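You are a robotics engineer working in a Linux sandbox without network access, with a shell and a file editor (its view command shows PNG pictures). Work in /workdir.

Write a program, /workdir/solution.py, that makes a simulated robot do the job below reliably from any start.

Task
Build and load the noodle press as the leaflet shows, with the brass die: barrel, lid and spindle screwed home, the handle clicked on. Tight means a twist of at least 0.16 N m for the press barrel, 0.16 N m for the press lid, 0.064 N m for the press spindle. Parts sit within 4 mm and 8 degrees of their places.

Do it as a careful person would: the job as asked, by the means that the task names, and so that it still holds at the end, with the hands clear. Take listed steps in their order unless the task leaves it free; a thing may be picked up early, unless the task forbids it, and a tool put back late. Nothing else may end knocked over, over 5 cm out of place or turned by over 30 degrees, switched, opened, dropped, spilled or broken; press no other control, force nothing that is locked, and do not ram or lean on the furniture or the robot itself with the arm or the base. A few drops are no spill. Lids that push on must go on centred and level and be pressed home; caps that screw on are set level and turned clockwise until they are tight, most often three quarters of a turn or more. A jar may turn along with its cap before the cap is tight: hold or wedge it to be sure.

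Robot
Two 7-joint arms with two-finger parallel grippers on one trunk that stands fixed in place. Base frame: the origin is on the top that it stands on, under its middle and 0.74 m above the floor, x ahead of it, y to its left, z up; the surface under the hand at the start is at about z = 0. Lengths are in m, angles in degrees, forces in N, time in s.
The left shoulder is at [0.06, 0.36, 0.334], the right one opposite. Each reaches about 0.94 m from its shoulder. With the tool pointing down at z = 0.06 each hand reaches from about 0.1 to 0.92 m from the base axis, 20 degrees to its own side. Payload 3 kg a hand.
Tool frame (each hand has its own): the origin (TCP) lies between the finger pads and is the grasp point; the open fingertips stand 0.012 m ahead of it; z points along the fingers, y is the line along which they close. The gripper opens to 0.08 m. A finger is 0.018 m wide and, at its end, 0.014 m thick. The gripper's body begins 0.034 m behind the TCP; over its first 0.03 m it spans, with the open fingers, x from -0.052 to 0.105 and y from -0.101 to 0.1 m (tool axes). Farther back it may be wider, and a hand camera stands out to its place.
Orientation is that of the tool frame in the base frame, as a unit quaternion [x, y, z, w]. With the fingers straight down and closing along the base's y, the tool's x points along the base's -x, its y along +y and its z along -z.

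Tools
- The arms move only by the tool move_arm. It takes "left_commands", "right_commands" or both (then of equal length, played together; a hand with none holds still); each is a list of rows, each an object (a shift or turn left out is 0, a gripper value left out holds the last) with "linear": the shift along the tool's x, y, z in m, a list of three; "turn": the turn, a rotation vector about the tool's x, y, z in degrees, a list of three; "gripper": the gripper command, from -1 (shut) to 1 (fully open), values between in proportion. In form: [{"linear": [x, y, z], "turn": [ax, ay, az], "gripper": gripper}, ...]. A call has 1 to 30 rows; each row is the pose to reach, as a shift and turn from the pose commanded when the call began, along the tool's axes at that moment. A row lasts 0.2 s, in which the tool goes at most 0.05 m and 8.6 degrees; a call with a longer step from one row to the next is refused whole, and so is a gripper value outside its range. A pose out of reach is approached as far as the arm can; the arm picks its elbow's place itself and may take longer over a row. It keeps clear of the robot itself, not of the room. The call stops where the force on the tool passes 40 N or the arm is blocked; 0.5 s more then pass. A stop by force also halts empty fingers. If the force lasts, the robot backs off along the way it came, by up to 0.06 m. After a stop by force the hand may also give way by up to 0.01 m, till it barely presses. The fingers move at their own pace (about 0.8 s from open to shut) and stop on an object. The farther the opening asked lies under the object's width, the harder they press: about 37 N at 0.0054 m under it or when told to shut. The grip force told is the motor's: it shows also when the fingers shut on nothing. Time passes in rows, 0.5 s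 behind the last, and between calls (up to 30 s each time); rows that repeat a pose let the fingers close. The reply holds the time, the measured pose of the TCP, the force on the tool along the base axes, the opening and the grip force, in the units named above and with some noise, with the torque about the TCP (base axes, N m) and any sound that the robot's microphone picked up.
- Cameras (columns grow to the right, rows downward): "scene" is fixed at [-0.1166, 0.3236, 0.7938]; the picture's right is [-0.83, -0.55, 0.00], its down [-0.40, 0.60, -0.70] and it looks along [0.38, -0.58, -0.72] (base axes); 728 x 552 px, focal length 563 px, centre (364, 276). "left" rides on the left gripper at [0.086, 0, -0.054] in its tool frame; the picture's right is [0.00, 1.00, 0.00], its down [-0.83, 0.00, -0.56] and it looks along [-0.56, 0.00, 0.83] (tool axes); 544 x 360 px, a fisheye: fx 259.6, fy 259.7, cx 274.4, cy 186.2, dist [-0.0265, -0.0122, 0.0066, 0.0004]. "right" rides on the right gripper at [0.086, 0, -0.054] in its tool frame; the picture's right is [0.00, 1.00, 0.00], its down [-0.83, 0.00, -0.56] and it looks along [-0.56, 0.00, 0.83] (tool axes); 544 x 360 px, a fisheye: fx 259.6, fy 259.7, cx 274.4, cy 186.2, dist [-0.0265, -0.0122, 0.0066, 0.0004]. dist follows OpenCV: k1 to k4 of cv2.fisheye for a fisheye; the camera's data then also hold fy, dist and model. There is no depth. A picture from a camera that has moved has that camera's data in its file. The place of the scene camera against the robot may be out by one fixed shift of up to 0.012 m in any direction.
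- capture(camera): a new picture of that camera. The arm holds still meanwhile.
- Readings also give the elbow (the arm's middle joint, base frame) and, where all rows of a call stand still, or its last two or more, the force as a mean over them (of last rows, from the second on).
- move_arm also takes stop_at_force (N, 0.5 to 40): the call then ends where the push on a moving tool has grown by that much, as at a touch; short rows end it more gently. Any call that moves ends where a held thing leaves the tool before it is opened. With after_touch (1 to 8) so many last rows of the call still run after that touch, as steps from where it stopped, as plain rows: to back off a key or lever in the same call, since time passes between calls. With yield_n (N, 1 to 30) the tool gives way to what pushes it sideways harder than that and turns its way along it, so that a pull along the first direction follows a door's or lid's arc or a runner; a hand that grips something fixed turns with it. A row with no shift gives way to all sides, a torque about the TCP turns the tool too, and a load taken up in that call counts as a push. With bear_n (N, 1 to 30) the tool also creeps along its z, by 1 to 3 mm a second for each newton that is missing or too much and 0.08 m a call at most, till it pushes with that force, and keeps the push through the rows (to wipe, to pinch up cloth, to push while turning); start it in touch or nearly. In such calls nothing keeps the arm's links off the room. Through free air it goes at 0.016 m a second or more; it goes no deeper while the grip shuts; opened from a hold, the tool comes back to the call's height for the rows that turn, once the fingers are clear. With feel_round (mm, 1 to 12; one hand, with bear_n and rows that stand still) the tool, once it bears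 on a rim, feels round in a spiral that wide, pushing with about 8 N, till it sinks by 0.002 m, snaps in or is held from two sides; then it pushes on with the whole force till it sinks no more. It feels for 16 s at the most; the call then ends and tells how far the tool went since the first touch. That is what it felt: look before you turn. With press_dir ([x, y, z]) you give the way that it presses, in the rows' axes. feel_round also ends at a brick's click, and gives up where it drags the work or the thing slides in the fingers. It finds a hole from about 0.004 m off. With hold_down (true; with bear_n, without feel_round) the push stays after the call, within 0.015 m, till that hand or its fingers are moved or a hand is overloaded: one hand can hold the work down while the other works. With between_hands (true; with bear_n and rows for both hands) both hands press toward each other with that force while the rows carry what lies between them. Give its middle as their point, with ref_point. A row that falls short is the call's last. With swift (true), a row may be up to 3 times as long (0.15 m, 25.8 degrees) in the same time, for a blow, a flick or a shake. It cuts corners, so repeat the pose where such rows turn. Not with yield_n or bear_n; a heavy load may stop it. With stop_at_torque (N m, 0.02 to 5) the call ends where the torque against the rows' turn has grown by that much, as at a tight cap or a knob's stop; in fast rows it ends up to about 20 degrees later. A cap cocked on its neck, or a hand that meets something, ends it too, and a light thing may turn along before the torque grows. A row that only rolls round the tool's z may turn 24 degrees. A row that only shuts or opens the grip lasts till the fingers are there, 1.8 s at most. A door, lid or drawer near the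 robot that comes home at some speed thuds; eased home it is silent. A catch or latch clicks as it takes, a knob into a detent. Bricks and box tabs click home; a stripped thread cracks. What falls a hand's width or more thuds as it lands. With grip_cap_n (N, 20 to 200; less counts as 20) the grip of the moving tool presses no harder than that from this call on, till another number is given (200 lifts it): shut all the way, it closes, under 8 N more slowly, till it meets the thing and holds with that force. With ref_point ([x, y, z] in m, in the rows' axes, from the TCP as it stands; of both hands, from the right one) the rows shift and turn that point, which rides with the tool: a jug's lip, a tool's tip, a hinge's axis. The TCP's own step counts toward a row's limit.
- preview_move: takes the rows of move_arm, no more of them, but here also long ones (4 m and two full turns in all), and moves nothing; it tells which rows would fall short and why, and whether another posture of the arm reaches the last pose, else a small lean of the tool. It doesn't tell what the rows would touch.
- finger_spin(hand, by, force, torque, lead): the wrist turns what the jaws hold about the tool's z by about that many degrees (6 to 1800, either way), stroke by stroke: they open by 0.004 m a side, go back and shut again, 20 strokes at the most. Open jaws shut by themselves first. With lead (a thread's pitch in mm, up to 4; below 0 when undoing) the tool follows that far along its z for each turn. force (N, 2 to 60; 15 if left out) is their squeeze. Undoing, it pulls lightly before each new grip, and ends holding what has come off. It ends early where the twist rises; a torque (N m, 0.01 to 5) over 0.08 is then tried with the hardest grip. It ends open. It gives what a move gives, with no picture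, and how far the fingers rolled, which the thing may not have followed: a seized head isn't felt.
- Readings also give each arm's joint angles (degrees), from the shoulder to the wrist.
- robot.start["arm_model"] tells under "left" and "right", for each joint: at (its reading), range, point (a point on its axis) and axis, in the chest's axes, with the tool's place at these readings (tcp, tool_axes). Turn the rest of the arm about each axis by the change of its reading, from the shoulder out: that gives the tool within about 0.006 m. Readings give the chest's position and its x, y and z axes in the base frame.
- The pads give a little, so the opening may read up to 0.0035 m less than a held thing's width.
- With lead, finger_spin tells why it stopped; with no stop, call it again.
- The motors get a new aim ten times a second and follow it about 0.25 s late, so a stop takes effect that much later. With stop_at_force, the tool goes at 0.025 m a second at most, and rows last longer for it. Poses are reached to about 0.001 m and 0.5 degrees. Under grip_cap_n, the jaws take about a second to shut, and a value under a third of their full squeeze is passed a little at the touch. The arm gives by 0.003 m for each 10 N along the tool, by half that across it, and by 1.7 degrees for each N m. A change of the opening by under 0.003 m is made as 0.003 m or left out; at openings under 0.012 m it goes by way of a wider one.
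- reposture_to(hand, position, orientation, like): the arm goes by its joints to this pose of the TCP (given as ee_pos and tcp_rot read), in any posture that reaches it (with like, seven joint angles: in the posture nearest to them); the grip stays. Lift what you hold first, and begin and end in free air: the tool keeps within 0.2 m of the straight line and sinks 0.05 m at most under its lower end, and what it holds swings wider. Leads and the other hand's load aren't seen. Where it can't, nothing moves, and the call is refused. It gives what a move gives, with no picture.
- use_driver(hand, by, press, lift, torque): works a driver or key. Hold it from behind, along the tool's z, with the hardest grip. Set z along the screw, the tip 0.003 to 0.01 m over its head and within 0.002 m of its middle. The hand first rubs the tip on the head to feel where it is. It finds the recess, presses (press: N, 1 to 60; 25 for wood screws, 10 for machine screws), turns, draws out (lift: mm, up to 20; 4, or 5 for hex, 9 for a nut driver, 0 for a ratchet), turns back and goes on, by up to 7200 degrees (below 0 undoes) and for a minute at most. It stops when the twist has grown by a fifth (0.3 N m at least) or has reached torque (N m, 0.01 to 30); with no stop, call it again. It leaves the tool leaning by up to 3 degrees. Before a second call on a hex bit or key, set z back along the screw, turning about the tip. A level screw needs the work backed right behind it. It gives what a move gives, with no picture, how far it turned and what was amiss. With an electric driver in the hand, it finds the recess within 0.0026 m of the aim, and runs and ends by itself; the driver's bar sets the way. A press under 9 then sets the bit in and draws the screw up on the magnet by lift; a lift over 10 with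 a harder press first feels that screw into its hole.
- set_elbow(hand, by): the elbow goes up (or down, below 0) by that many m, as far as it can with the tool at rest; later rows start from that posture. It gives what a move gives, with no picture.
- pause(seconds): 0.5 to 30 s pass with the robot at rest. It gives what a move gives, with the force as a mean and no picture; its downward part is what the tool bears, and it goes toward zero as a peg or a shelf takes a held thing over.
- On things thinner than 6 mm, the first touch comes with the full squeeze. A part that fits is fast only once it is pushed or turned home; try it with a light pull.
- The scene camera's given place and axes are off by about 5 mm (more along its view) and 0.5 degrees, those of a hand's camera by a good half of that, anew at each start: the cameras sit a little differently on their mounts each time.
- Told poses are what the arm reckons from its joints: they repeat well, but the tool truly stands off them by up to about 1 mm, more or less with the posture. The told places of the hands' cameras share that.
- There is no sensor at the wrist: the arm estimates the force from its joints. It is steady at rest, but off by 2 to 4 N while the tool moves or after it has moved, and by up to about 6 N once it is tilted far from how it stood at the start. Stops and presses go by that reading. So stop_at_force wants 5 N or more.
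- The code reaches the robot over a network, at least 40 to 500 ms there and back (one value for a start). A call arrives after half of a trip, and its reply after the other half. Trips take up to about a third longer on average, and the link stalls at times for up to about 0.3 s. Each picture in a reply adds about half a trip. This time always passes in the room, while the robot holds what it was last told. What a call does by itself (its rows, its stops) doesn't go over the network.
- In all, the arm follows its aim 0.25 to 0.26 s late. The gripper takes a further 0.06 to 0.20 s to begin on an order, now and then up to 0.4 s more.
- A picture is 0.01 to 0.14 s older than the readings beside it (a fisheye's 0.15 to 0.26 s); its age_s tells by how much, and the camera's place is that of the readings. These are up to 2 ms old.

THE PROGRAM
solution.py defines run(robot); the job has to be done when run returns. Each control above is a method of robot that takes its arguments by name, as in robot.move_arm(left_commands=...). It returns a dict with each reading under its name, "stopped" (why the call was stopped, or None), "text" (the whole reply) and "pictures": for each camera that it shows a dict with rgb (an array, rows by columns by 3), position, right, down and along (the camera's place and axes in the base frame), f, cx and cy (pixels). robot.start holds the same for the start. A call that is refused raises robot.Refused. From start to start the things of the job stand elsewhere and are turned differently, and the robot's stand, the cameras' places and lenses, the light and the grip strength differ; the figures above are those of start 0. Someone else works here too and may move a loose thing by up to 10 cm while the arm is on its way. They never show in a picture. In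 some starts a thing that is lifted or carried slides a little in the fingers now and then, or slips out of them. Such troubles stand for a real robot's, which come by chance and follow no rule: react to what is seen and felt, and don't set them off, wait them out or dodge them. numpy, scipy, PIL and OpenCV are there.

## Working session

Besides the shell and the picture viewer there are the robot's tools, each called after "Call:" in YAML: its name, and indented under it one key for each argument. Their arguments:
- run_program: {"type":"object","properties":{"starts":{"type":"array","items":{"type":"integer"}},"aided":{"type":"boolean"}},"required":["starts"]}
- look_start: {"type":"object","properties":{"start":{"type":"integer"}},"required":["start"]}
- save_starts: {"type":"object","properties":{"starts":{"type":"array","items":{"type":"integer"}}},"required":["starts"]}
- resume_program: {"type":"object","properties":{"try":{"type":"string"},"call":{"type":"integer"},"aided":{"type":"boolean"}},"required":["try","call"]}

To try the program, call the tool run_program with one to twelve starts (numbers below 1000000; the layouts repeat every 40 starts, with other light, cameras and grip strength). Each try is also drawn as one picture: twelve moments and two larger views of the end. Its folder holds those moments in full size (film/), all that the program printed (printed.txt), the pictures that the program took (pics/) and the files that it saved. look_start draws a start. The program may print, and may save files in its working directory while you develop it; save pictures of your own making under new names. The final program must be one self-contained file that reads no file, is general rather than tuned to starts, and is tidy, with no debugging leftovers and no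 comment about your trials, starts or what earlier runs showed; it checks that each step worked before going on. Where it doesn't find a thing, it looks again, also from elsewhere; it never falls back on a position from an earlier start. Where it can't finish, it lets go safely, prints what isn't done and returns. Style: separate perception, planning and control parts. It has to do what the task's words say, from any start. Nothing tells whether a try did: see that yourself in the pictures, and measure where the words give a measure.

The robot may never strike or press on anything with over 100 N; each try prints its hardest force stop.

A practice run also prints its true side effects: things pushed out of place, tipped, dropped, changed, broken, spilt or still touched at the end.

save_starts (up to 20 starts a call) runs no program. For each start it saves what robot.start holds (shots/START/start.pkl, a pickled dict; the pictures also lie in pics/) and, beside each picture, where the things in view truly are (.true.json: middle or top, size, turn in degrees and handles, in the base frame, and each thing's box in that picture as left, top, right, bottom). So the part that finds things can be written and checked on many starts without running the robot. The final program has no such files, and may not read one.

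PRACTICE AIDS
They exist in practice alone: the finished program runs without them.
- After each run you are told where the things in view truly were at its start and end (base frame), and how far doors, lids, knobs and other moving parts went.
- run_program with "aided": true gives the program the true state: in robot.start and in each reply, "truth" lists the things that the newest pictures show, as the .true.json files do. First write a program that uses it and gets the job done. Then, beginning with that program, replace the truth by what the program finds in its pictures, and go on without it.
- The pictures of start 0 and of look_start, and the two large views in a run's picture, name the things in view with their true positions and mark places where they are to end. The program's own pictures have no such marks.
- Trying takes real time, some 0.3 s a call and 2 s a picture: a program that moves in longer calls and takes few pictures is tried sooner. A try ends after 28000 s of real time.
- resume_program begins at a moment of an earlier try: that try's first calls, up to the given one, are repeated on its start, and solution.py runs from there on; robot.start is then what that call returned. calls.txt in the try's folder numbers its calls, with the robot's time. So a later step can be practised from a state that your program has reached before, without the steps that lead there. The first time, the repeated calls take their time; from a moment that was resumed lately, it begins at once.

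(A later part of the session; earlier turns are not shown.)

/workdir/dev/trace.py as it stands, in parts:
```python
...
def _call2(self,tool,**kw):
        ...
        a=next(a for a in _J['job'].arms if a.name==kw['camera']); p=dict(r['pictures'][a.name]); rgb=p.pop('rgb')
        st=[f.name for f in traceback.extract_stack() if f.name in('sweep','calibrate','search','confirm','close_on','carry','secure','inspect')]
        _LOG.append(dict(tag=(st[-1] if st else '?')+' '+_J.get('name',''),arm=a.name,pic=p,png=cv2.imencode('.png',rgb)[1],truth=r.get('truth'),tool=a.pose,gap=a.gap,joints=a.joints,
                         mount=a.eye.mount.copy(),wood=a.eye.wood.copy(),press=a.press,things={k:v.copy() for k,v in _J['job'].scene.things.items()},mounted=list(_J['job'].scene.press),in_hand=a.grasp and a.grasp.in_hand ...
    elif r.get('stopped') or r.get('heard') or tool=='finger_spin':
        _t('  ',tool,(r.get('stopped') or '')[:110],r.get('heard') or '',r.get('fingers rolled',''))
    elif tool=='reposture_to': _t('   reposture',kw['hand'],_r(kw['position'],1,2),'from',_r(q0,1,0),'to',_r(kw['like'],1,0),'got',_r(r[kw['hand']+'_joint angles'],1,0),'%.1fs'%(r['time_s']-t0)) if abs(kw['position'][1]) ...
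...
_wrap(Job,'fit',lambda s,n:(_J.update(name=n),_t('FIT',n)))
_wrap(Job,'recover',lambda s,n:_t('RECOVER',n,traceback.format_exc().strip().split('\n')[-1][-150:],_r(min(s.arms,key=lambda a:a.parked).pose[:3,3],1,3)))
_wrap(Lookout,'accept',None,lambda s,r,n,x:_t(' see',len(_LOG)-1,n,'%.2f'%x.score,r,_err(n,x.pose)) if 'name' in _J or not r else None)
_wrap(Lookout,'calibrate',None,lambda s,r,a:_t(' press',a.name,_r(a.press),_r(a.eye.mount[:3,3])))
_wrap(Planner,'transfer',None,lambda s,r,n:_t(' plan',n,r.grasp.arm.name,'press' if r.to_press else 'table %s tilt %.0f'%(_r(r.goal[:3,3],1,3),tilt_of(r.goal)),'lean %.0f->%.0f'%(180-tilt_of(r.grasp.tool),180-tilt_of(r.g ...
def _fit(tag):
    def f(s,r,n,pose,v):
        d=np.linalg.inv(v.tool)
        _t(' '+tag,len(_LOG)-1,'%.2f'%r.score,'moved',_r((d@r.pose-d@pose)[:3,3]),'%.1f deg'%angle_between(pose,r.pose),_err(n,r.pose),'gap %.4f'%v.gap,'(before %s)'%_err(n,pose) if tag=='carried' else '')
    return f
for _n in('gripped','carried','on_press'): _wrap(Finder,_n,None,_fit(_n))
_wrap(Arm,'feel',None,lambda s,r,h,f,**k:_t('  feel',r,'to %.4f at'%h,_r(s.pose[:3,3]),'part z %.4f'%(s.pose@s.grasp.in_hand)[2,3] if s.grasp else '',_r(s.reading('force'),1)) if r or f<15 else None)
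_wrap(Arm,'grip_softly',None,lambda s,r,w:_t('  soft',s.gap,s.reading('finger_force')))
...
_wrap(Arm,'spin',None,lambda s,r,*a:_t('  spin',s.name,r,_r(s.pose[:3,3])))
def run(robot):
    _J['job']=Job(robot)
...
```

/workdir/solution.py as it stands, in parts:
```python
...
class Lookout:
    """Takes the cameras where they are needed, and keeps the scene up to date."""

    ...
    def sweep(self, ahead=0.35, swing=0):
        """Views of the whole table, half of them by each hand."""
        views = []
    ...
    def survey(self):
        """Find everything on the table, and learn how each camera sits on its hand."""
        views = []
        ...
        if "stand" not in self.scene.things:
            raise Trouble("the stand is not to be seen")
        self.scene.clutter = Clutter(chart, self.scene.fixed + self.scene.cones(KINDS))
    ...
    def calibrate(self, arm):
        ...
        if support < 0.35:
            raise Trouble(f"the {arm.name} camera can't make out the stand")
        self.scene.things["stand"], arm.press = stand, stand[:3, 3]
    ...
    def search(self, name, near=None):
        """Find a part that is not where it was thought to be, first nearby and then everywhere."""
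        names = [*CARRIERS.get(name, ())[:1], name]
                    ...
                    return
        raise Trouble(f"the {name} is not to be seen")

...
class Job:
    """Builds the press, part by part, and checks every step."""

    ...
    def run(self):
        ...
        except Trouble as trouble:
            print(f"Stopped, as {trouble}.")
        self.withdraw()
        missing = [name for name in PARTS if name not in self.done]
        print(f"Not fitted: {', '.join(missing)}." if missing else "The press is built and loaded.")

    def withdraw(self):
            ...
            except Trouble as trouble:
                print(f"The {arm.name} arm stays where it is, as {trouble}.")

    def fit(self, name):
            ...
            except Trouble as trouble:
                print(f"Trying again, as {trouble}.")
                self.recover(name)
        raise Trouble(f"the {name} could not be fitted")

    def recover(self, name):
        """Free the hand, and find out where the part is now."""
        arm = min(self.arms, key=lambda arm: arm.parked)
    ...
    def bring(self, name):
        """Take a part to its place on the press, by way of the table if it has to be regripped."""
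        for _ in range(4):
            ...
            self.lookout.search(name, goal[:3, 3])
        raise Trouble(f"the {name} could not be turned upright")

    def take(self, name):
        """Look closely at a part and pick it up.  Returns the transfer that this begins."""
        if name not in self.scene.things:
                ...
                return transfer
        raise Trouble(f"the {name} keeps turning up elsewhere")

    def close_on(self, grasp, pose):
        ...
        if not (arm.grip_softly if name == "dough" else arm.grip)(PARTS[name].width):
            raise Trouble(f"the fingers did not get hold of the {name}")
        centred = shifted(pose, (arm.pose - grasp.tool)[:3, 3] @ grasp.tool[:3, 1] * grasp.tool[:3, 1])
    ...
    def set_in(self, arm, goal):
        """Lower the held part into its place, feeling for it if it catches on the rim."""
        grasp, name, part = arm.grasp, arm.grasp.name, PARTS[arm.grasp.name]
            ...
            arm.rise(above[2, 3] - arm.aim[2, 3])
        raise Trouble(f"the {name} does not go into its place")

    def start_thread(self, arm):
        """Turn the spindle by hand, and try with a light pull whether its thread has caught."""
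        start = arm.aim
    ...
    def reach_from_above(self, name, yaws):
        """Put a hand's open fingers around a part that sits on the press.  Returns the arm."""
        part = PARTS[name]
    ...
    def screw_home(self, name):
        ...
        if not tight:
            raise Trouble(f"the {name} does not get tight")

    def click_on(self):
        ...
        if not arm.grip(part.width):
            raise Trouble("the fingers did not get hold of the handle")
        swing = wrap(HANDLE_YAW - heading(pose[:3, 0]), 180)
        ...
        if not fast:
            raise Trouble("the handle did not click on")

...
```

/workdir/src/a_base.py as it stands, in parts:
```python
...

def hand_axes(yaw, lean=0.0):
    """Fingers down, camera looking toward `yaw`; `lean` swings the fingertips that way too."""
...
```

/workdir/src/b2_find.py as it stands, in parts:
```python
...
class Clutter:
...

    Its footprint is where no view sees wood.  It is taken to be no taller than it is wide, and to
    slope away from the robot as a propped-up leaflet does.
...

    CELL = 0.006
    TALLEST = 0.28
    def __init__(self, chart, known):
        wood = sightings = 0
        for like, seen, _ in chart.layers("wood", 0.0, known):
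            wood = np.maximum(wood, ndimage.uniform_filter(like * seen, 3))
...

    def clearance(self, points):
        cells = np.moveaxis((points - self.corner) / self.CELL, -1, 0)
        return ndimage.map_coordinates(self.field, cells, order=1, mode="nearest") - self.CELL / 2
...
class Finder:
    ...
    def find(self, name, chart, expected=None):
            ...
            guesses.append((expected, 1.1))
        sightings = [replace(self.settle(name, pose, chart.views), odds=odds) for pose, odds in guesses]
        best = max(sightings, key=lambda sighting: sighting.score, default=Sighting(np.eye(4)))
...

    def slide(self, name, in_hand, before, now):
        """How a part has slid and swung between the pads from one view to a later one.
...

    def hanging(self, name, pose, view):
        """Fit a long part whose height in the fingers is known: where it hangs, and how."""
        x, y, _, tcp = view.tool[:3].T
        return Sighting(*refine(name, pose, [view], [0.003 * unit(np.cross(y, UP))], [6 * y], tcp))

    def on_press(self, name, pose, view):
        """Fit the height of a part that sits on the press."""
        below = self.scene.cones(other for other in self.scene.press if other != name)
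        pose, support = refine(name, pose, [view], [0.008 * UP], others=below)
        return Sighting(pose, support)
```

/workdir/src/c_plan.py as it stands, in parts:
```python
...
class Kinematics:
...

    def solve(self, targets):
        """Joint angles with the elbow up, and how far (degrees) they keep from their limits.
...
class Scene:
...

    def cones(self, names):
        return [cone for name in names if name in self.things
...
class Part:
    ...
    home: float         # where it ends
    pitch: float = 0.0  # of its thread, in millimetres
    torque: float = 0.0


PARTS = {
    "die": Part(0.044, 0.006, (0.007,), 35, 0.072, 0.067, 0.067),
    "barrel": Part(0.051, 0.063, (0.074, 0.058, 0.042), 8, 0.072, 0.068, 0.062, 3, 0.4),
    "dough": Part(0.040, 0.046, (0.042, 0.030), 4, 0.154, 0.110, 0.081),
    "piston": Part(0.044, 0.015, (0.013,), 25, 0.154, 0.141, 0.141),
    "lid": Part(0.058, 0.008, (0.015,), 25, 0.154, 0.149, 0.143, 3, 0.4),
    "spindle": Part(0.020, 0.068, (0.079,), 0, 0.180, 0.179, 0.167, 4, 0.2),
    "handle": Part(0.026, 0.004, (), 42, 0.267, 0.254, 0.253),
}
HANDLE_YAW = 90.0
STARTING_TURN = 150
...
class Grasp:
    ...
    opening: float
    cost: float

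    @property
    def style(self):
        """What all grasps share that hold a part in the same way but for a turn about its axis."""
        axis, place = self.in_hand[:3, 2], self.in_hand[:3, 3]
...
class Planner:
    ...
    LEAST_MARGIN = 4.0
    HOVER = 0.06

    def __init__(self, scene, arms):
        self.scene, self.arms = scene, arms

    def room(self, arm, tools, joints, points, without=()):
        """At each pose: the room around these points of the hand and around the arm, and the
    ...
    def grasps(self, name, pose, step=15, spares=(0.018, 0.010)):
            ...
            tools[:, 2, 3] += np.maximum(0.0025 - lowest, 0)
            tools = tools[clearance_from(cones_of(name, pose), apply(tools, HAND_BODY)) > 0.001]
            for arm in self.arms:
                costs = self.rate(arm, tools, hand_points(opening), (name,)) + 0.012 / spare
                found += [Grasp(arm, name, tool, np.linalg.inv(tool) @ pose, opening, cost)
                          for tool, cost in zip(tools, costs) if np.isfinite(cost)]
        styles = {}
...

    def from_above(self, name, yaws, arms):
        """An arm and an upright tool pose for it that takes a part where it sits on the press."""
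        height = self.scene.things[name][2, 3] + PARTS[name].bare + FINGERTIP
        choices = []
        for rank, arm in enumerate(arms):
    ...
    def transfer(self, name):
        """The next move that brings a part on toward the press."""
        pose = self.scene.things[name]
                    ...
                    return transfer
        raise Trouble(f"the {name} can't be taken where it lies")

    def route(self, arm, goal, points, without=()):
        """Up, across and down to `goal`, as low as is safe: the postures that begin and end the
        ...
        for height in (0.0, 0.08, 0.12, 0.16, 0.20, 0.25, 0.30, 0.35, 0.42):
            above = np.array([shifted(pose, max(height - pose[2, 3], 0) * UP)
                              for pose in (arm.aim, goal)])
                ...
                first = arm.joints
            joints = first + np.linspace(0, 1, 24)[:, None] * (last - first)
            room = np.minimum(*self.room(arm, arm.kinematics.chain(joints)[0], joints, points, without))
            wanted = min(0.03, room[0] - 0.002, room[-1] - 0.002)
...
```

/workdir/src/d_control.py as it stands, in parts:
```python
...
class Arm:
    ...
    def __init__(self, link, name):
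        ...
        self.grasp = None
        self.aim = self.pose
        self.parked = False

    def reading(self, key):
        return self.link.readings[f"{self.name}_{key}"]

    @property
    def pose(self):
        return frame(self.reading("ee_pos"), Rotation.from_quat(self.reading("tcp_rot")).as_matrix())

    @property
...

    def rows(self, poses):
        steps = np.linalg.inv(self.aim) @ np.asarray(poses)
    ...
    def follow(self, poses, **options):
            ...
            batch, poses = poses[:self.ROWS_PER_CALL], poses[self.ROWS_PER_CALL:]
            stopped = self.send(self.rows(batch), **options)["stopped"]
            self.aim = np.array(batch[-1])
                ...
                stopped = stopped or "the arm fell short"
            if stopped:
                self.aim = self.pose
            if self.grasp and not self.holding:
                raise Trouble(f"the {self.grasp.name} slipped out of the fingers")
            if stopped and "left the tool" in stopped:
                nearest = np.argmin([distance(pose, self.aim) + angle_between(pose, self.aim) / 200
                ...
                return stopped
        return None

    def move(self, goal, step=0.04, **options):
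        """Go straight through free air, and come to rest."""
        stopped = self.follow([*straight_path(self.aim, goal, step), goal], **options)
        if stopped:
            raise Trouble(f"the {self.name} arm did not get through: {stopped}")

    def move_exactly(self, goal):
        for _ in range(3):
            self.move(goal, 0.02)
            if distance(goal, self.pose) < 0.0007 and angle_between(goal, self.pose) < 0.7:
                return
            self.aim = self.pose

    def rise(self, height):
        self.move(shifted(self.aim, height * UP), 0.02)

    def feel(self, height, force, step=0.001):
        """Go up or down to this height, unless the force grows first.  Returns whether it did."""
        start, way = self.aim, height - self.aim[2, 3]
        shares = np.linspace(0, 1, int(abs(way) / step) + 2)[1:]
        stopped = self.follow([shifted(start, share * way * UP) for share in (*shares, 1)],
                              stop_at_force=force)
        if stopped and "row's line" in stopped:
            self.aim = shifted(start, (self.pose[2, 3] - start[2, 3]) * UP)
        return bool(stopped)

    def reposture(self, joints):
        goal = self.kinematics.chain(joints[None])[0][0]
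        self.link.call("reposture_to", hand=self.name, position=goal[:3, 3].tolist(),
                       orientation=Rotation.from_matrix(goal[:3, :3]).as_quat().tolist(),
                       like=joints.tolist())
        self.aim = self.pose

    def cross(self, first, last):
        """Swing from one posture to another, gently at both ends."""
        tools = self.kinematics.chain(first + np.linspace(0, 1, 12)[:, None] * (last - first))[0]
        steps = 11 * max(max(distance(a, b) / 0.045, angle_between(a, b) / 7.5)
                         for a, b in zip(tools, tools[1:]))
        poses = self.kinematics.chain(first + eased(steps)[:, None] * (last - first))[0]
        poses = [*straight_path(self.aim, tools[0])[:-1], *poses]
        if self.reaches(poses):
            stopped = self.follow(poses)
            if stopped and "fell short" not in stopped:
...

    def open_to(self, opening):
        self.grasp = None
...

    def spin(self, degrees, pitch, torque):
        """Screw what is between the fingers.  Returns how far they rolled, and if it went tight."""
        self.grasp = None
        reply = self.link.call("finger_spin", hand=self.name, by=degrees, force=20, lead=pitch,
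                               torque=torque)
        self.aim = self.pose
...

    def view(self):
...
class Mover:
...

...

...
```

View /workdir/v/a.png

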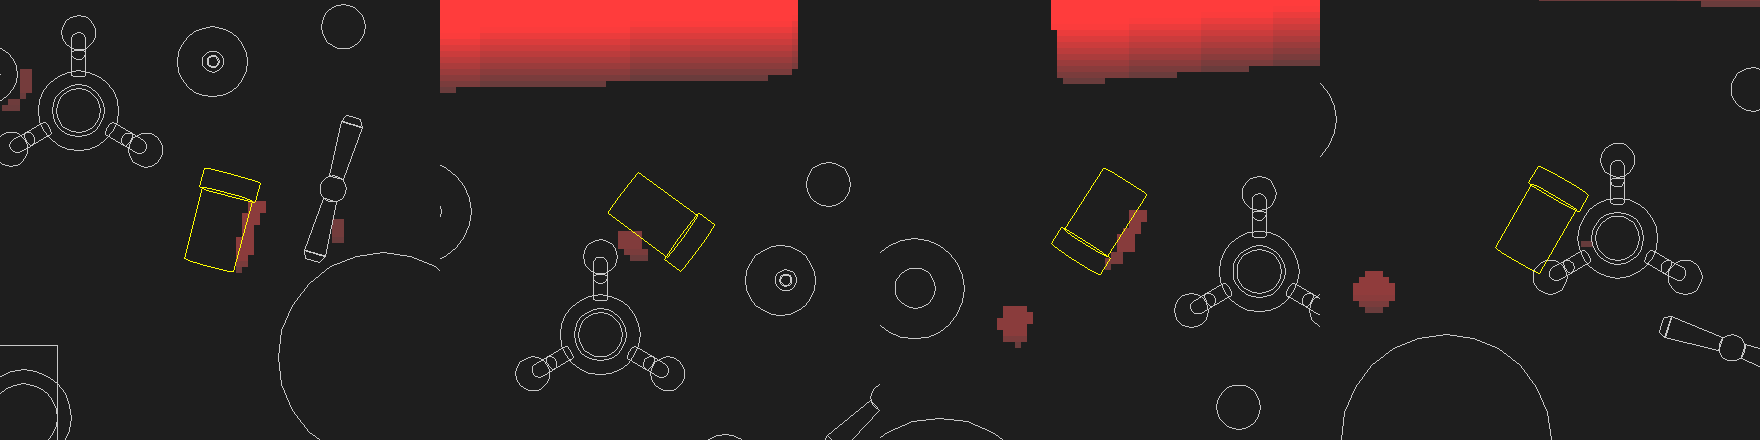

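```bash
cd /workdir; python3 - <<'EOF'
def sub(p,old,new):
    s=open(p).read(); assert old in s,(p,old[:60]); open(p,'w').write(s.replace(old,new,1))
def between(p,a,b,new):
    s=open(p).read(); i=s.index(a); j=s.index(b,i) if b else len(s); open(p,'w').write(s[:i]+new+s[j:])
A,B1,B2,C,D,E=('src/%s.py'%n for n in('a_base','b1_view','b2_find','c_plan','d_control','e_job'))
sub(A,'''def hand_axes(''','''def alike(a, b, metres, degrees):
    return distance(a, b) < metres and angle_between(a, b) < degrees


def hand_axes(''')
sub(A,'''    def clearance(self, points):
        """Roughly''','''    def padded(self, margin):
        axis = unit(np.subtract(self.end, self.start))
        return Cone(tuple(self.start - margin * axis), tuple(self.end + margin * axis),
                    self.start_radius + margin, self.end_radius + margin)

    def clearance(self, points):
        """Roughly''')
# clutter
sub(B2,'''        for like, seen, _ in chart.layers("wood", 0.0, known):''','''        for like, seen, _ in chart.layers("wood", 0.0, [cone.padded(0.01) for cone in known]):''')
sub(B2,'''    Its footprint is where no view sees wood.  It''','''    Its footprint is where no view sees wood, known things and their shadows apart.  It''')
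between(B2,'    Its footprint is where','    CELL = 0.006','''    Its footprint is where no view sees wood, apart from the known things and their shadows.  It
    is taken to be no taller than it is wide, and to slope away as a propped-up leaflet does.
    """

''')
between(B2,'        sightings = [replace(self.settle','    def slide(','''        sightings = [replace(self.settle(name, pose, chart.views), odds=odds * self.vacant(name, pose))
                     for pose, odds in guesses]
        best = max(sightings, key=lambda sighting: sighting.score, default=Sighting(np.eye(4)))
        again = replace(self.settle(name, best.pose, chart.views, 0.004), odds=best.odds)
        return max(best, again, key=lambda sighting: sighting.score)

    def vacant(self, name, pose):
        """The odds of a pose: low where something else is known to stand."""
        clutter = self.scene.clutter
        return 0.2 if clutter and clutter.clearance(middle_of(name, pose)[None] * (1, 1, 0)) < 0 else 1.0

    def gripped(self, name, pose, view):
        """Fit a part that the fingers have just closed on; it still rests where it did."""
        across = unit(np.cross(view.tool[:3, 1], UP))
        return Sighting(*refine(name, pose, [view], [0.005 * across],
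                                others=self.others(name, pose[:3, 3])))

''')
between(B2,'    def hanging(',None,'''    def hanging(self, name, pose, view):
        """Fit a long part whose height in the fingers is known: where it hangs, and how."""
        x, y, _, tcp = view.tool[:3].T
        forward = unit(np.cross(y, UP))
        return Sighting(*refine(name, pose, [view], [0.002 * forward], [4 * y, 2 * forward], tcp))

    def on_press(self, name, pose, views):
        """Fit a part that sits on the press: its height, and from several views its whole pose."""
        below = self.scene.cones(other for other in self.scene.press if other != name)
        shifts, turns = [0.008 * UP], [30 * UP] * bool(KINDS[name].period)
        if len(views) > 1:
            shifts, turns = shifts + [0.006 * X, 0.006 * Y], turns or [8 * X, 8 * Y]
        pose, support = refine(name, pose, views, shifts, turns, others=below)
        return Sighting(pose, support, likeness_of(name, pose, views, below)[0])

    def loaded(self, view):
        """Whether the barrel's mouth shows pale dough, not the dark glow of the die."""
        mouth = ring(15, 1000 * KINDS["barrel"].height).placed(self.scene.things["barrel"])
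        tint = view.tint[view.cover(bodies([mouth])) > 0]
        return np.maximum(likeness(tint, "cream"), likeness(tint, "steel")).mean() > 0.4
''')
# planner
sub(C,'''        self.scene, self.arms = scene, arms
''','''        self.scene, self.arms = scene, arms
        self.failures = []   # tool poses at which taking a part has not worked
''')
sub(C,'''            tools = tools[clearance_from(cones_of(name, pose), apply(tools, HAND_BODY)) > 0.001]
            for arm in self.arms:
                costs = self.rate(arm, tools, hand_points(opening), (name,)) + 0.012 / spare
''','''            tools = tools[clearance_from(cones_of(name, pose), apply(tools, HAND_BODY)) > 0.001]
            doubts = [sum(alike(tool, failure, 0.012, 20) for failure in self.failures) for tool in tools]
            for arm in self.arms:
                costs = self.rate(arm, tools, hand_points(opening), (name,)) + 0.012 / spare + doubts
''')
sub(C,'''        """The next move that brings a part on toward the press."""''','''        """The next move that brings a part on toward the press, or None if it can't be taken."""''')
sub(C,'''        raise Trouble(f"the {name} can't be taken where it lies")

    def route(self, arm, goal, points, without=()):''','''        return None

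    def drag(self, name):
        """How to draw a hemmed-in part into the open with the fingertips on its top: an arm, the
        tool's pose, and the shift."""
        pose = self.scene.things[name]
        skin = apply(pose, surface_of(name))
        top = np.append(middle_of(name, pose)[:2], skin[:, 2].max())
        shifts = np.array([reach * level(way) for way in range(0, 360, 30) for reach in (0.03, 0.06)])
        stages = skin + np.linspace(0, 1, 7)[:, None, None, None] * shifts[:, None]
        room = self.scene.clearance(stages, (name,))
        free = np.all(room > np.minimum(room[0] - 0.001, 0.004), axis=0)
        hands = np.array([frame(top, hand_axes(heading(pose[:3, 2 if tilt_of(pose) > 45 else 0]) + flip, lean))
                          @ frame(-FINGERTIP * UP) for flip in (0, 180) for lean in (0, 20, -20, 40, -40)])
        best, least = None, np.inf
        for shift, end_room in zip(shifts[free], room[-1, free]):
            after = [grasp.cost for grasp in self.grasps(name, shifted(pose, shift), spares=(0.018,))]
            for arm in self.arms:
                costs = sum(self.rate(arm, tools, hand_points(self.DRAG_OPENING), (name,))
                            for tools in (hands, shifted(hands, shift)))
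                cost = costs.min() + min(after, default=10) - 30 * min(end_room, 0.05)
                if cost < least:
                    best, least = (arm, hands[np.argmin(costs)], shift), cost
        if best is None:
            raise Trouble(f"the {name} can't be taken where it lies")
        return best

    def route(self, arm, goal, points, without=(), lowest=0.0):''')
sub(C,'''    HOVER = 0.06
''','''    HOVER = 0.06
    DRAG_OPENING = 0.018
''')
sub(C,'''            above = np.array([shifted(pose, max(height - pose[2, 3], 0) * UP)''','''            above = np.array([shifted(pose, max(max(height, lowest) - pose[2, 3], 0) * UP)''')
sub(C,'''    pitch: float = 0.0  # of its thread, in millimetres''','''    push: float         # the force with which it is set in
    pitch: float = 0.0  # of its thread, in millimetres''')
between(C,'PARTS = {','HANDLE_YAW','''PARTS = {
    "die": Part(0.044, 0.006, (0.007,), 35, 0.072, 0.067, 0.067, 10),
    "barrel": Part(0.051, 0.063, (0.074, 0.058, 0.042), 8, 0.072, 0.068, 0.062, 7, 3, 0.4),
    "dough": Part(0.040, 0.046, (0.042, 0.030), 4, 0.154, 0.110, 0.081, 6),
    "piston": Part(0.044, 0.015, (0.013,), 25, 0.154, 0.142, 0.141, 10),
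    "lid": Part(0.058, 0.008, (0.015,), 25, 0.154, 0.149, 0.143, 7, 3, 0.4),
    "spindle": Part(0.020, 0.068, (0.079,), 0, 0.180, 0.179, 0.167, 6, 4, 0.2),
    "handle": Part(0.026, 0.004, (), 42, 0.267, 0.254, 0.253, 14),
}
''')
sub(C,'''    cost: float

    @property
    def style''','''    cost: float
    view: View = None   # of the part in the fingers, before it was lifted

    @property
    def style''')
# control
between(D,'            stopped = self.send(self.rows(batch)','            if stopped:\n','''            reply = self.send(self.rows(batch), **options)
            stopped, self.aim = reply["stopped"], np.array(batch[-1])
            if "out of reach" in reply["text"] and not alike(self.aim, self.pose, 0.003, 2):
                stopped = stopped or "the arm fell short"
''')
between(D,'    def move(self, goal','    def rise','''    def glide(self, poses):
        """Go along the poses through free air, and come to rest."""
        stopped = self.follow([*poses, poses[-1]])
        if stopped:
            raise Trouble(f"the {self.name} arm did not get through: {stopped}")

    def move(self, goal, step=0.04):
        self.glide(straight_path(self.aim, goal, step))

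    def move_exactly(self, goal):
        for _ in range(3):
            self.move(goal, 0.02)
            if alike(goal, self.pose, 0.0007, 0.7):
                return
            self.aim = self.pose

''')
between(D,'    def reposture(self','    def open_to','''    def reposture(self, joints):
        goal = self.kinematics.tools([joints])[0]
        self.link.call("reposture_to", hand=self.name, position=goal[:3, 3].tolist(),
                       orientation=Rotation.from_matrix(goal[:3, :3]).as_quat().tolist(),
                       like=joints.tolist())
        self.aim = self.pose
        self.check_hold()

    def swing(self, first, last):
        """The tool's poses as the arm swings from one posture to another, gently at both ends."""
        tools = self.kinematics.tools(np.linspace(first, last, 12))
        steps = 11 * max(max(distance(a, b) / 0.045, angle_between(a, b) / 7.5)
                         for a, b in zip(tools, tools[1:]))
        return self.kinematics.tools(first + np.append(0, eased(steps))[:, None] * (last - first))

''')
sub(D,'''            if self.grasp and not self.holding:
                raise Trouble(f"the {self.grasp.name} slipped out of the fingers")
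''','''            self.check_hold()
''')
sub(D,'''    def rows(self, poses):''','''    def check_hold(self):
        if self.grasp and not self.holding:
            raise Trouble(f"the {self.grasp.name} slipped out of the fingers")

    def rows(self, poses):''')
sub(D,'''        self.aim = self.pose

    def spin(''','''        self.aim = self.pose
        self.check_hold()

    def wipe(self, shift, force):
        """Shift the tool sideways, pushing down all the while."""
        rows = self.rows([shifted(self.aim, share * shift) for share in eased(20)])
        self.send(rows, bear_n=force, press_dir=(-self.aim[2, :3]).tolist())
        self.aim = self.pose

    def spin(''')
between(D,'        if distance(arm.aim, goal) > 0.015','    def park','''        if not alike(arm.aim, goal, 0.015, 10):
            across = arm.swing(*self.planner.route(arm, goal, points, without))
            way = [*straight_path(arm.aim, across[0]), *across[1:], *straight_path(across[-1], goal)]
            if arm.reaches(way):
                arm.glide(way)
                return
            first, last = self.planner.route(arm, goal, points, without, self.SAFE_HEIGHT)
            arm.move(arm.kinematics.tools([first])[0])
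            arm.reposture(last)
        arm.move(goal)

''')
sub(D,'''    def __init__(self, planner, arms):
        self.planner, self.arms = planner, arms
''','''    SAFE_HEIGHT = 0.3

    def __init__(self, planner, arms):
        self.planner, self.arms = planner, arms

    @property
    def ready_first(self):
        """The arms, the one that is already out first."""
        return sorted(self.arms, key=lambda arm: arm.parked)
''')
sub(C,'''    def solve(self, targets):''','''    def tools(self, joints):
        return self.chain(np.asarray(joints))[0]

    def solve(self, targets):''')
sub(C,'''            joints = first + np.linspace(0, 1, 24)[:, None] * (last - first)
            room = np.minimum(*self.room(arm, arm.kinematics.chain(joints)[0], joints, points, without))''','''            joints = np.linspace(first, last, 24)
            room = np.minimum(*self.room(arm, arm.kinematics.tools(joints), joints, points, without))''')
EOF
cat > src/e_job.py <<'EOF'

# =============================================================================================
# The job
# =============================================================================================

class Lookout:
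    """Takes the cameras where they are needed, and keeps the scene up to date."""

    LEAST_SCORE = 0.1
    LOOKALIKES = {"die": 0.43, "lid": 0.15, "spindle": 0.22, "saucer": 0.25}
    SWEEPS = ((0.35, 0), (0.45, 40), (0.38, -40))

    def __init__(self, scene, planner, mover):
        self.scene, self.planner, self.mover = scene, planner, mover
        self.finder = Finder(scene)

    def view_from(self, arm, pose):
        self.mover.travel(arm, pose)
        return arm.view()

    def accept(self, name, sighting):
        """Note a sighting if it is good enough; until the clutter is charted, that means better
        than anything that merely looks like the thing."""
        good = sighting.score > max(self.LEAST_SCORE,
                                    0 if self.scene.clutter else self.LOOKALIKES.get(name, 0))
        if good:
            self.scene.things[name] = sighting.pose
        return good

    def spot(self, name, chart, expected=None):
        """Look for a part on a chart, and for what it stands in.  Returns whether it was found."""
        if name in CARRIERS:
            carrier = CARRIERS[name][0]
            self.accept(carrier, self.finder.find(carrier, chart, self.scene.things.get(carrier)))
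        return self.accept(name, self.finder.find(name, chart, expected))

    def sweep(self, ahead, swing):
        """Views of the whole table, half of them by each hand."""
        views = []
        for arm in self.mover.ready_first:
            own = [self.view_from(arm, frame((ahead, arm.side * y, 0.36),
                                             hand_axes((swing - 90) * arm.side, -21)))
                   for y in (-0.04, 0.14, 0.32, 0.5)]
            arm.eye.wood = wood_tone(own)
            views += own
        return views

    def survey(self):
        """Find everything on the table, and learn how each camera sits on its hand."""
        views = []
        for sweep in self.SWEEPS:
            views += self.sweep(*sweep)
            chart = Chart(views)
            if all([self.accept(name, self.finder.find(name, chart))
                    for name in KINDS if name not in self.scene.things]):
                break
        if "stand" not in self.scene.things:
            raise Trouble("the stand is not to be seen")
        self.scene.clutter = Clutter(chart, self.scene.fixed + self.scene.cones(KINDS))
        for arm in self.mover.ready_first:
            self.calibrate(arm)
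        for name, pose in list(self.scene.things.items()):
            if name != "stand":
                self.accept(name, self.finder.settle(name, pose, views))

    def calibrate(self, arm):
        neck, views = apply(self.scene.things["stand"], 0.06 * UP), []
        for swing, reach in ((-90, 0.155), (0, 0.155), (0, 0.22), (90, 0.155), (45, 0.29)):
            pose = self.planner.viewpoint(arm, neck, reach, swing - 90 * arm.side)
            if pose is not None:
                views.append(self.view_from(arm, pose))
        stand, support = calibrate(arm.eye, self.scene.things["stand"], views)
        if support < 0.35:
            raise Trouble(f"the {arm.name} camera can't make out the stand")
        self.scene.things["stand"], arm.press = stand, stand[:3, 3]

    def views_of(self, place, reach, lean):
        """Views of a place from two sides, by the hand that is already out if it can."""
        for arm in self.mover.ready_first:
            poses = [self.planner.viewpoint(arm, place, reach, swing - 60 * arm.side, lean, 45)
                     for swing in (-50, 50)]
            if all(pose is not None for pose in poses):
                return [self.view_from(arm, pose) for pose in poses]
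        return []

    def search(self, name, near=None):
        """Find a part that is not where it was thought to be, first nearby and then everywhere."""
        views = [] if near is None else self.views_of((*near[:2], 0.0), 0.35, -20)
        if views and self.spot(name, Chart(views, near, (0.2, 0.2))):
            return
        if near is not None and self.search_press(name):
            return
        for sweep in self.SWEEPS:
            views += self.sweep(*sweep)
            if self.spot(name, Chart(views)):
                return
        raise Trouble(f"the {name} is not to be seen")

    def search_press(self, name):
        """Look for a part on the press, in its place or caught on the rim."""
        part, axis = PARTS[name], self.scene.things["stand"][:2, 3]
        views = self.views_of((*axis, part.rim + KINDS[name].height / 2), 0.2, 0)
        if not views:
            return False
        poses = [frame((*axis, height), turn(UP, HANDLE_YAW)) for height in (part.home, part.rim)]
        best = max((self.finder.on_press(name, pose, views) for pose in poses),
                   key=lambda sighting: sighting.score)
        if name == "dough" and best.score < 0.2 and self.finder.loaded(views[0]):
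            best = Sighting(poses[0], 1.0)
        if best.score < 0.2:
            return False
        self.scene.things[name] = best.pose
        if best.pose[2, 3] < (part.rim + part.seat) / 2 + 0.001:
            self.scene.mount(name, best.pose)
        return True

    def confirm(self, arm, name):
        """Look closely for a part where it was last seen.  Returns whether it is around there."""
        pose = self.scene.things[name]
        return self.spot(name, Chart([arm.view()], middle_of(name, pose), (0.12, 0.12)), pose)

    def at_home(self, arm, name):
        """Whether the hand's camera shows a part all the way down in its place on the press."""
        if name == "dough":
            return self.finder.loaded(arm.view())
        home = frame((*arm.press[:2], PARTS[name].home), self.scene.things[name][:3, :3])
        sighting = self.finder.on_press(name, home, [arm.view()])
        return sighting.support > 0.25 and distance(sighting.pose, home) < 0.003


class Handler:
    """Picks parts up, carries them and sets them down."""

    OFFSETS = [np.zeros(3)] + [radius * level(angle) for radius in (0.0018, 0.0036)
                               for angle in (0, 180, 60, 240, 120, 300)]

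    def __init__(self, scene, planner, mover, lookout):
        self.scene, self.planner, self.mover, self.lookout = scene, planner, mover, lookout
        self.finder = lookout.finder

    def bring(self, name):
        """Take a part to its place on the press, by way of the table if it has to be regripped."""
        for _ in range(5):
            transfer = self.take(name)
            arm, goal = transfer.grasp.arm, transfer.goal
            if transfer.to_press:
                self.set_in(arm, goal)
                return
            self.lay_down(arm, goal)
            self.lookout.search(name, goal[:3, 3])
        raise Trouble(f"the {name} could not be turned upright")

    def take(self, name):
        """Look closely at a part and pick it up.  Returns the transfer that this begins."""
        if name not in self.scene.things:
            self.lookout.search(name)
        for _ in range(6):
            transfer, before = self.planner.transfer(name), self.scene.things[name]
            if transfer is None:
                self.drag(name)
                continue
            grasp, arm = transfer.grasp, transfer.grasp.arm
            self.mover.travel(arm, shifted(grasp.tool, Planner.HOVER * UP))
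            if not self.lookout.confirm(arm, name):
                self.planner.failures.append(grasp.tool)
                self.lookout.search(name, before[:3, 3])
                continue
            tool = self.scene.things[name] @ np.linalg.inv(grasp.in_hand)
            if alike(tool, grasp.tool, 0.005, 6):
                grasp.tool = tool
                self.close_on(grasp)
                arm.rise(0.04)
                return transfer
        raise Trouble(f"the {name} keeps turning up elsewhere")

    def drag(self, name):
        """Draw a part that the fingers can't get around out into the open."""
        arm, tool, shift = self.planner.drag(name)
        self.mover.travel(arm, shifted(tool, Planner.HOVER * UP))
        arm.open_to(Planner.DRAG_OPENING)
        arm.move(shifted(tool, 0.012 * UP), 0.02)
        if arm.feel(tool[2, 3] - 0.012, 5):
            arm.wipe(shift, 4)
        arm.rise(Planner.HOVER)
        self.lookout.search(name, tool[:3, 3] + shift)

    def close_on(self, grasp):
        """Go down around a part and grip it; see how it sits between the fingers."""
        arm, name, pose = grasp.arm, grasp.name, self.scene.things[grasp.name]
        self.planner.failures.append(grasp.tool)
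        arm.open_to(grasp.opening)
        arm.descend(grasp.tool)
        if not (arm.grip_softly if name == "dough" else arm.grip)(PARTS[name].width):
            raise Trouble(f"the fingers did not get hold of the {name}")
        closing = grasp.tool[:3, 1]
        pose = shifted(pose, (arm.pose - grasp.tool)[:3, 3] @ closing * closing)
        grasp.view = arm.view()
        if name != "dough":
            sighting = self.finder.gripped(name, pose, grasp.view)
            if sighting.support < 0.15:
                raise Trouble(f"the {name} does not sit between the fingers as it should")
            pose = sighting.pose
        self.planner.failures.pop()
        grasp.in_hand, arm.grasp = np.linalg.inv(arm.pose) @ pose, grasp

    def carry(self, arm, goal):
        """Take the held part to a pose.  Returns how it sits in the fingers there."""
        grasp = arm.grasp
        self.mover.travel(arm, goal @ np.linalg.inv(grasp.in_hand))
        return self.seating(arm)

    def seating(self, arm):
        """The held part's pose in the tool's frame, allowing for how it has slid since the grip."""
        grasp, view = arm.grasp, arm.view()
        slide = self.finder.slide(grasp.name, grasp.in_hand, grasp.view, view)
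        slid = slide.support > 0.12 and not alike(slide.pose, np.eye(4), 0.0008, 1.5)
        in_hand = slide.pose @ grasp.in_hand if slid else grasp.in_hand
        if grasp.name == "spindle":
            hanging = self.finder.hanging("spindle", arm.pose @ in_hand, view)
            if hanging.support > 0.25:
                return np.linalg.inv(arm.pose) @ hanging.pose
        return in_hand

    def lay_down(self, arm, goal):
        grasp = arm.grasp
        tool = goal @ np.linalg.inv(self.carry(arm, shifted(goal, 0.04 * UP)))
        arm.move(shifted(tool, 0.01 * UP), 0.01)
        arm.feel(tool[2, 3] - (0 if grasp.name == "dough" else 0.001), 6)
        arm.open_to(grasp.opening)
        arm.rise(Planner.HOVER)

    def set_in(self, arm, goal):
        """Lower the held part into its place, feeling for it if it catches on the rim."""
        name, part = arm.grasp.name, PARTS[arm.grasp.name]
        depth = part.rim - part.seat
        beyond = 0 if name in ("dough", "piston") else 0.004
        in_hand = self.carry(arm, shifted(goal, (depth + 0.02) * UP))
        for offset in self.OFFSETS:
            seated = shifted(goal, offset) @ np.linalg.inv(in_hand)
            above = shifted(seated, (depth + 0.004) * UP)
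            arm.move_exactly(above)
            arm.feel(seated[2, 3] - beyond, part.push)
            if name == "spindle":
                entered = self.start_thread(arm, above, in_hand)
            else:
                entered = arm.pose[2, 3] - seated[2, 3] < min(depth - 0.001, 0.006)
            if entered:
                self.scene.mount(name, goal)
                arm.open_to(part.width + 0.012)
                arm.rise(0.05)
                return
            arm.move(shifted(above, 0.012 * UP), 0.01)
            in_hand = self.seating(arm)
        raise Trouble(f"the {name} does not go into its place")

    def start_thread(self, arm, above, in_hand):
        """Turn the spindle by hand, and try with a light pull whether its thread has caught."""
        arm.orbit((arm.pose @ in_hand)[:3, 3], STARTING_TURN, 5)
        low = arm.aim
        if arm.feel(low[2, 3] + 0.006, 7):
            arm.move(low)
            return True
        arm.rise(0.01)
        self.mover.travel(arm, shifted(above, 0.012 * UP))
        return False

    def let_go(self, arm):
        """Put back whatever the hand holds, and lift it clear."""
        if arm.grasp and arm.holding:
            arm.rise(0.02)
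            self.lay_down(arm, self.scene.things[arm.grasp.name])
        else:
            arm.open_to(arm.gap + 0.012)
            arm.rise(np.clip(0.36 - arm.aim[2, 3], 0, Planner.HOVER))


class Job:
    """Builds the press, part by part, and checks every step."""

    ATTEMPTS = 9

    def __init__(self, robot):
        self.link = Link(robot)
        self.arms = [Arm(self.link, name) for name in ("left", "right")]
        self.scene = Scene([arm.kinematics.shoulder for arm in self.arms])
        self.planner = Planner(self.scene, self.arms)
        self.mover = Mover(self.planner, self.arms)
        self.lookout = Lookout(self.scene, self.planner, self.mover)
        self.handler = Handler(self.scene, self.planner, self.mover, self.lookout)

    def run(self):
        missing = list(PARTS)
        try:
            for arm in self.arms:
                arm.open_to(0.08)
                arm.rise(max(0.36 - arm.aim[2, 3], 0))
            self.lookout.survey()
            while missing:
                self.fit(missing[0])
                del missing[0]
        except Trouble as trouble:
            print(f"Stopped, as {trouble}.")
        self.withdraw()
        print(f"Not fitted: {', '.join(missing)}." if missing else "The press is built and loaded.")

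    def withdraw(self):
        for arm in self.arms:
            try:
                if not arm.parked:
                    self.handler.let_go(arm)
                    self.mover.park(arm)
            except Trouble as trouble:
                print(f"The {arm.name} arm stays where it is, as {trouble}.")

    def fit(self, name):
        for attempt in range(self.ATTEMPTS):
            try:
                if attempt:
                    self.recover(name)
                if name not in self.scene.press:
                    self.handler.bring(name)
                self.secure(name)
                return
            except Trouble as trouble:
                print(f"Trying again, as {trouble}.")
        raise Trouble(f"the {name} could not be fitted")

    def recover(self, name):
        """Free the hand, and find out where the part is now."""
        arm = self.mover.ready_first[0]
        near = self.scene.things[name][:3, 3] if arm.grasp and arm.holding else arm.pose[:3, 3]
        if not arm.parked:
            self.handler.let_go(arm)
        if name in self.scene.press:
            self.scene.press.remove(name)
            if self.lookout.search_press(name):
                return
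        self.lookout.search(name, near)

    def secure(self, name):
        """Make a part that has been set in fast, and see that it is home."""
        if PARTS[name].pitch:
            self.screw_home(name)
        elif name == "handle":
            self.click_on()
        if not self.lookout.at_home(self.look_down_on(name), name):
            if PARTS[name].pitch:
                self.unscrew(name)
            raise Trouble(f"the {name} is not all the way home")
        self.scene.things[name][2, 3] = PARTS[name].home

    def look_down_on(self, name):
        """An arm whose camera is over a part on the press."""
        arm = self.mover.ready_first[0]
        if np.linalg.norm(arm.aim[:2, 3] - arm.press[:2]) > 0.01 or tilt_of(arm.aim) < 160:
            arm, tool = self.planner.from_above(name, self.mover.ready_first)
            self.mover.travel(arm, shifted(tool, 0.05 * UP))
        return arm

    def reach_around(self, name):
        """Put a hand's open fingers around a part that sits on the press.  Returns the arm."""
        arm, tool = self.planner.from_above(name, self.mover.ready_first)
        self.mover.travel(arm, shifted(tool, 0.05 * UP))
        arm.open_to(PARTS[name].width + 0.016)
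        arm.descend(tool)
        return arm

    def screw_home(self, name):
        part, arm = PARTS[name], self.reach_around(name)
        for _ in range(2):
            tight = arm.spin(1.25 * part.thread, part.pitch, part.torque)
            if tight:
                break
        arm.rise(0.05)
        if not tight:
            raise Trouble(f"the {name} does not get tight")

    def unscrew(self, name):
        """Back a part off that has jammed on its thread, and leave it level on its seat."""
        part, arm = PARTS[name], self.reach_around(name)
        arm.spin(-part.thread, -part.pitch, 2 * part.torque)
        arm.feel(arm.aim[2, 3] - 0.006, part.push)
        arm.open_to(part.width + 0.016)
        arm.rise(0.05)

    def click_on(self):
        """Turn the handle crosswise, press it down, and try it with a light pull."""
        part, pose = PARTS["handle"], self.scene.things["handle"]
        arm = self.reach_around("handle")
        if not arm.grip(part.width):
            raise Trouble("the fingers did not get hold of the handle")
        swing = wrap(HANDLE_YAW - heading(pose[:3, 0]), 180)
        arm.move(frame(arm.aim[:3, 3], turn(UP, swing) @ arm.aim[:3, :3]))
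        pose[:3, :3] = turn(UP, HANDLE_YAW)
        start = arm.aim
        arm.feel(start[2, 3] - 0.02, 32)
        pressed = shifted(start, (arm.pose[2, 3] - start[2, 3]) * UP)
        arm.move(pressed)
        fast = arm.feel(pressed[2, 3] + 0.006, 7)
        arm.move(pressed)
        arm.open_to(part.width + 0.016)
        arm.rise(0.05)
        if not fast:
            raise Trouble("the handle did not click on")


def run(robot):
    Job(robot).run()
EOF
python3 - <<'EOF'
exec(open('/dev/stdin').read()) if False else None
def sub(p,old,new):
    s=open(p).read(); assert old in s,(p,old[:60]); open(p,'w').write(s.replace(old,new,1))
def between(p,a,b,new):
    s=open(p).read(); i=s.index(a); j=s.index(b,i) if b else len(s); open(p,'w').write(s[:i]+new+s[j:])
A,B1,B2,C,D,E=('/workdir/src/%s.py'%n for n in('a_base','b1_view','b2_find','c_plan','d_control','e_job'))
sub(C,'''    def cones(self, names):''','''    def mount(self, name, pose):
        """Note that a part now sits on the press, turned as in `pose`."""
        height = PARTS[name].home if name == "dough" else pose[2, 3]
        self.things[name] = frame((*self.things["stand"][:2, 3], height), turn(UP, heading(pose[:3, 0])))
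        self.press.append(name)

    def cones(self, names):''')
sub(C,'''    torque: float = 0.0
''','''    torque: float = 0.0

    @property
    def thread(self):
        """The turn that takes it from its seat home."""
        return 360 * 1000 * (self.seat - self.home) / self.pitch
''')
between(C,'    def from_above(','        choices = []','''    def from_above(self, name, arms):
        """An arm and an upright tool pose for it that takes a part where it sits on the press."""
        pose = self.scene.things[name]
        height = max(pose[2, 3], PARTS[name].rim - 0.04) + PARTS[name].bare + FINGERTIP
        yaws = heading(pose[:3, 0]) + np.arange(0, 360, 180 if name == "handle" else 15)
''')
between(D,'    def spin(','    def view(','''    def spin(self, degrees, pitch, torque):
        """Screw what is between the fingers.  Returns whether it went tight."""
        self.grasp = None
        reply = self.link.call("finger_spin", hand=self.name, by=round(degrees), force=20,
                               lead=pitch, torque=torque)
        self.aim = self.pose
        return "torque asked for" in (reply["stopped"] or "")

''')
sub(D,'''    def reposture(self''','''    def descend(self, goal):
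        """Come straight down to a pose from just above, with the fingers open."""
        self.move_exactly(shifted(goal, 0.045 * UP))
        if self.feel(goal[2, 3], 12, step=0.005):
            raise Trouble(f"the {self.name} hand met something on its way down")
        self.move_exactly(goal)

    def reposture(self''')
T='/workdir/dev/trace.py'
s=open(T).read()
s=s.replace("('sweep','calibrate','search','confirm','close_on','carry','secure','inspect')","('sweep','calibrate','search','search_press','confirm','close_on','seating','at_home')")
s=s.replace("lambda s,r,n:_t(' plan',n,r.grasp","lambda s,r,n:_t(' plan',n,'NONE') if r is None else _t(' plan',n,r.grasp")
s=s.replace("""    def f(s,r,n,pose,v):
        d=""","""    def f(s,r,n,pose,v):
        v=v[0] if isinstance(v,list) else v
        d=""").replace("'%.2f'%r.score,'moved'","'%.2f/%.2f'%(r.support,r.fill),'moved'").replace("if tag=='carried'","if tag=='hanging'").replace("('gripped','carried','on_press')","('gripped','hanging','on_press')")
s=s.replace("_wrap(Arm,'feel'","""_wrap(Finder,'slide',None,lambda s,r,n,h,a,b:_t(' slide',len(_LOG)-1,'%.2f'%r.support,_r(r.pose[:3,3]),'%.1f deg'%angle_between(r.pose,np.eye(4)),_err(n,b.tool@r.pose@h),'(before %s)'%_err(n,b.tool@h)))
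_wrap(Finder,'loaded',None,lambda s,r,v:_t(' loaded',r))
_wrap(Planner,'drag',None,lambda s,r,n:_t(' drag',n,r[0].name,_r(r[1][:3,3]),_r(r[2]),'lean %.0f cpu %.1f'%(180-tilt_of(r[1]),_J['cpu'])))
_wrap(Arm,'wipe',None,lambda s,r,*a:_t('  wipe',_r(s.pose[:3,3]),_r(s.reading('force'),1)))
_wrap(Arm,'feel'""",1)
s=s.replace("if r or f<15 else None","if r or f!=12 else None")
s=s.replace("traceback.format_exc().strip().split('\\n')[-1][-150:],","")
s=s.replace("    elif r.get('stopped') or r.get('heard') or tool=='finger_spin':\n        _t('  ',tool,(r.get('stopped') or '')[:110],","    elif (r.get('stopped') and 'as was asked' not in r['stopped']) or r.get('heard') or tool=='finger_spin':\n        _t('  ',tool,(r.get('stopped') or '')[:75],")
s=s.replace("def run(robot):","_Tr=Trouble.__init__\nTrouble.__init__=lambda s,m:(_Tr(s,m),_t('TROUBLE',m[:140]))[0]\ndef run(robot):")
s=s.replace("_t(' see',len(_LOG)-1,n,'%.2f'%x.score,r,_err(n,x.pose)) if 'name' in _J or not r else None","_t(' see',len(_LOG)-1,n,'%.2f'%x.score,r,_err(n,x.pose)) if _J.get('name')==n or not r else None")
open(T,'w').write(s)
EOF
dev/mk.sh; (python3 dev/q1.py 0 > /tmp/o0 & python3 dev/q1.py 1 > /tmp/o1; wait); cat /tmp/o0 /tmp/o1 | sed 's/\[.*//' | cut -c1-200
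```

```text
t1 die r 0/0 c1.5 0.5s | bar r 15/78 c2.9 0.6s | dou l 15/15 c1.8 0.4s | pis r 0/0 c1.5 0.5s | lid r 0/0 c1.6 0.4s | spi r 0/0 c1.5 0.2s | han l 0/0 c1.6 0.1s |  
10 die l 15/15 c1.8 0.4s | bar l 30/63 c2.6 0.6s | dou r 15/15 c1.8 0.6s | pis l 0/0 c1.5 0.5s | lid r 0/0 c1.6 0.4s | spi r 0/0 c1.5 0.2s | han l 0/0 c1.5 0.1s |  
14 die r 15/15 c1.8 0.4s | bar l 0/93 c2.6 0.1s | dou l 0/0 c1.5 0.3s | pis r 15/15 c2.3 0.4s | lid r 15/15 c1.8 0.4s | spi l 15/15 c1.8 0.2s | han r 0/0 c1.5 0.1s |  
t3 die l 0/0 c1.5 0.3s | bar l TABLE 0/0 c2.3 1.5s | dou r 0/0 c1.5 0.4s | pis l 0/0 c1.5 0.4s | lid l 15/15 c2.1 0.3s | spi l 0/0 c1.5 0.2s | han l 0/0 c1.9 0.1s |  
t5 die l 0/0 c1.5 0.4s | bar l 45/48 c3.2 0.9s | dou r 0/0 c1.5 0.3s | pis r 0/0 c1.5 0.4s | lid l 0/0 c1.5 0.4s | spi l 0/0 c1.5 0.2s | han r 0/0 c1.6 0.1s |  
t7 die r 15/15 c2.5 0.3s | bar r 45/48 c3.8 0.4s | dou r 0/0 c1.7 0.5s | pis r 0/0 c1.5 0.4s | lid r 0/0 c1.5 0.5s | spi r 0/0 c1.5 0.2s | han l 0/0 c1.6 0.1s |  
t2 die l 0/0 c1.8 0.3s | bar l 30/63 c2.9 0.7s | dou l 0/0 c1.5 0.5s | pis l 0/0 c1.6 0.4s | lid r 30/30 c2.8 0.3s | spi l 0/0 c1.8 0.2s | han r 0/0 c1.5 0.1s |  
11 die r 0/0 c1.5 0.3s | bar l 45/48 c3.1 1.1s | dou r 0/0 c1.8 0.3s | pis r 0/0 c1.7 0.4s | lid l 0/0 c1.6 0.3s | spi r 0/0 c1.5 0.2s | han l 30/30 c3.5 0.1s |  Traceback (most recent call last):
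  File "/workdir/dev/q1.py", line 18, in <module>
    x=P.transfer(n); out+='%s %s%s %.0f/%.0f c%.1f %.1fs | '%(n[:3],x.grasp.arm.name[0],'' if x.to_press else ' TABLE',180-tilt_of(x.grasp.tool),180-tilt_of(x.goal@np.linalg.inv(x.grasp.in_hand)),x.grasp.cost,time.time()-t)
                                                                    ^^^^^^^
AttributeError: 'NoneType' object has no attribute 'grasp'
```

```bash
cd /workdir; python3 - <<'EOF'
p='dev/q1.py'; s=open(p).read()
s=s.replace("x=P.transfer(n); out+=","x=P.transfer(n)\n            if x is None: d=P.drag(n); out+='%s DRAG %s %s %.0f %.1fs | '%(n,d[0].name,d[2],180-tilt_of(d[1]),time.time()-t)\n            else: out+=")
open(p,'w').write(s)
EOF
python3 dev/q1.py 1 | sed 's/| *\[.*//' | cut -c1-220 | tail -4
```

```text
19 die r 0/0 c1.7 0.3s | barrel DRAG right [0.   0.06 0.  ] 0 1.3s | dou l 30/30 c2.3 0.4s | pis r 0/0 c1.6 0.4s | lid l 30/30 c2.3 0.5s | spi r 0/0 c1.5 0.2s | han r 0/0 c1.6 0.1s 
t4 die l 0/0 c1.5 0.3s | bar r 30/63 c2.4 0.7s | dou r 0/0 c1.5 0.3s | pis l 0/0 c1.5 0.5s | lid r 0/0 c1.7 0.3s | spi l 0/0 c1.6 0.2s | han r 0/0 c2.1 0.1s 
t6 die r 0/0 c1.9 0.3s | bar r 15/78 c3.6 0.4s | dou r 0/0 c1.5 0.3s | pis r 0/0 c1.8 0.2s | lid l 15/15 c1.9 0.4s | spi l 0/0 c1.5 0.2s | han l 0/0 c1.6 0.1s 
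t9 die r 0/0 c1.5 0.4s | bar r 45/48 c2.9 0.7s | dou l 15/15 c1.9 0.4s | pis l 0/0 c1.5 0.3s | lid r 0/0 c1.6 0.3s | spi r 0/0 c1.5 0.2s | han l TABLE 10/38 c1.9 4.7s 
```

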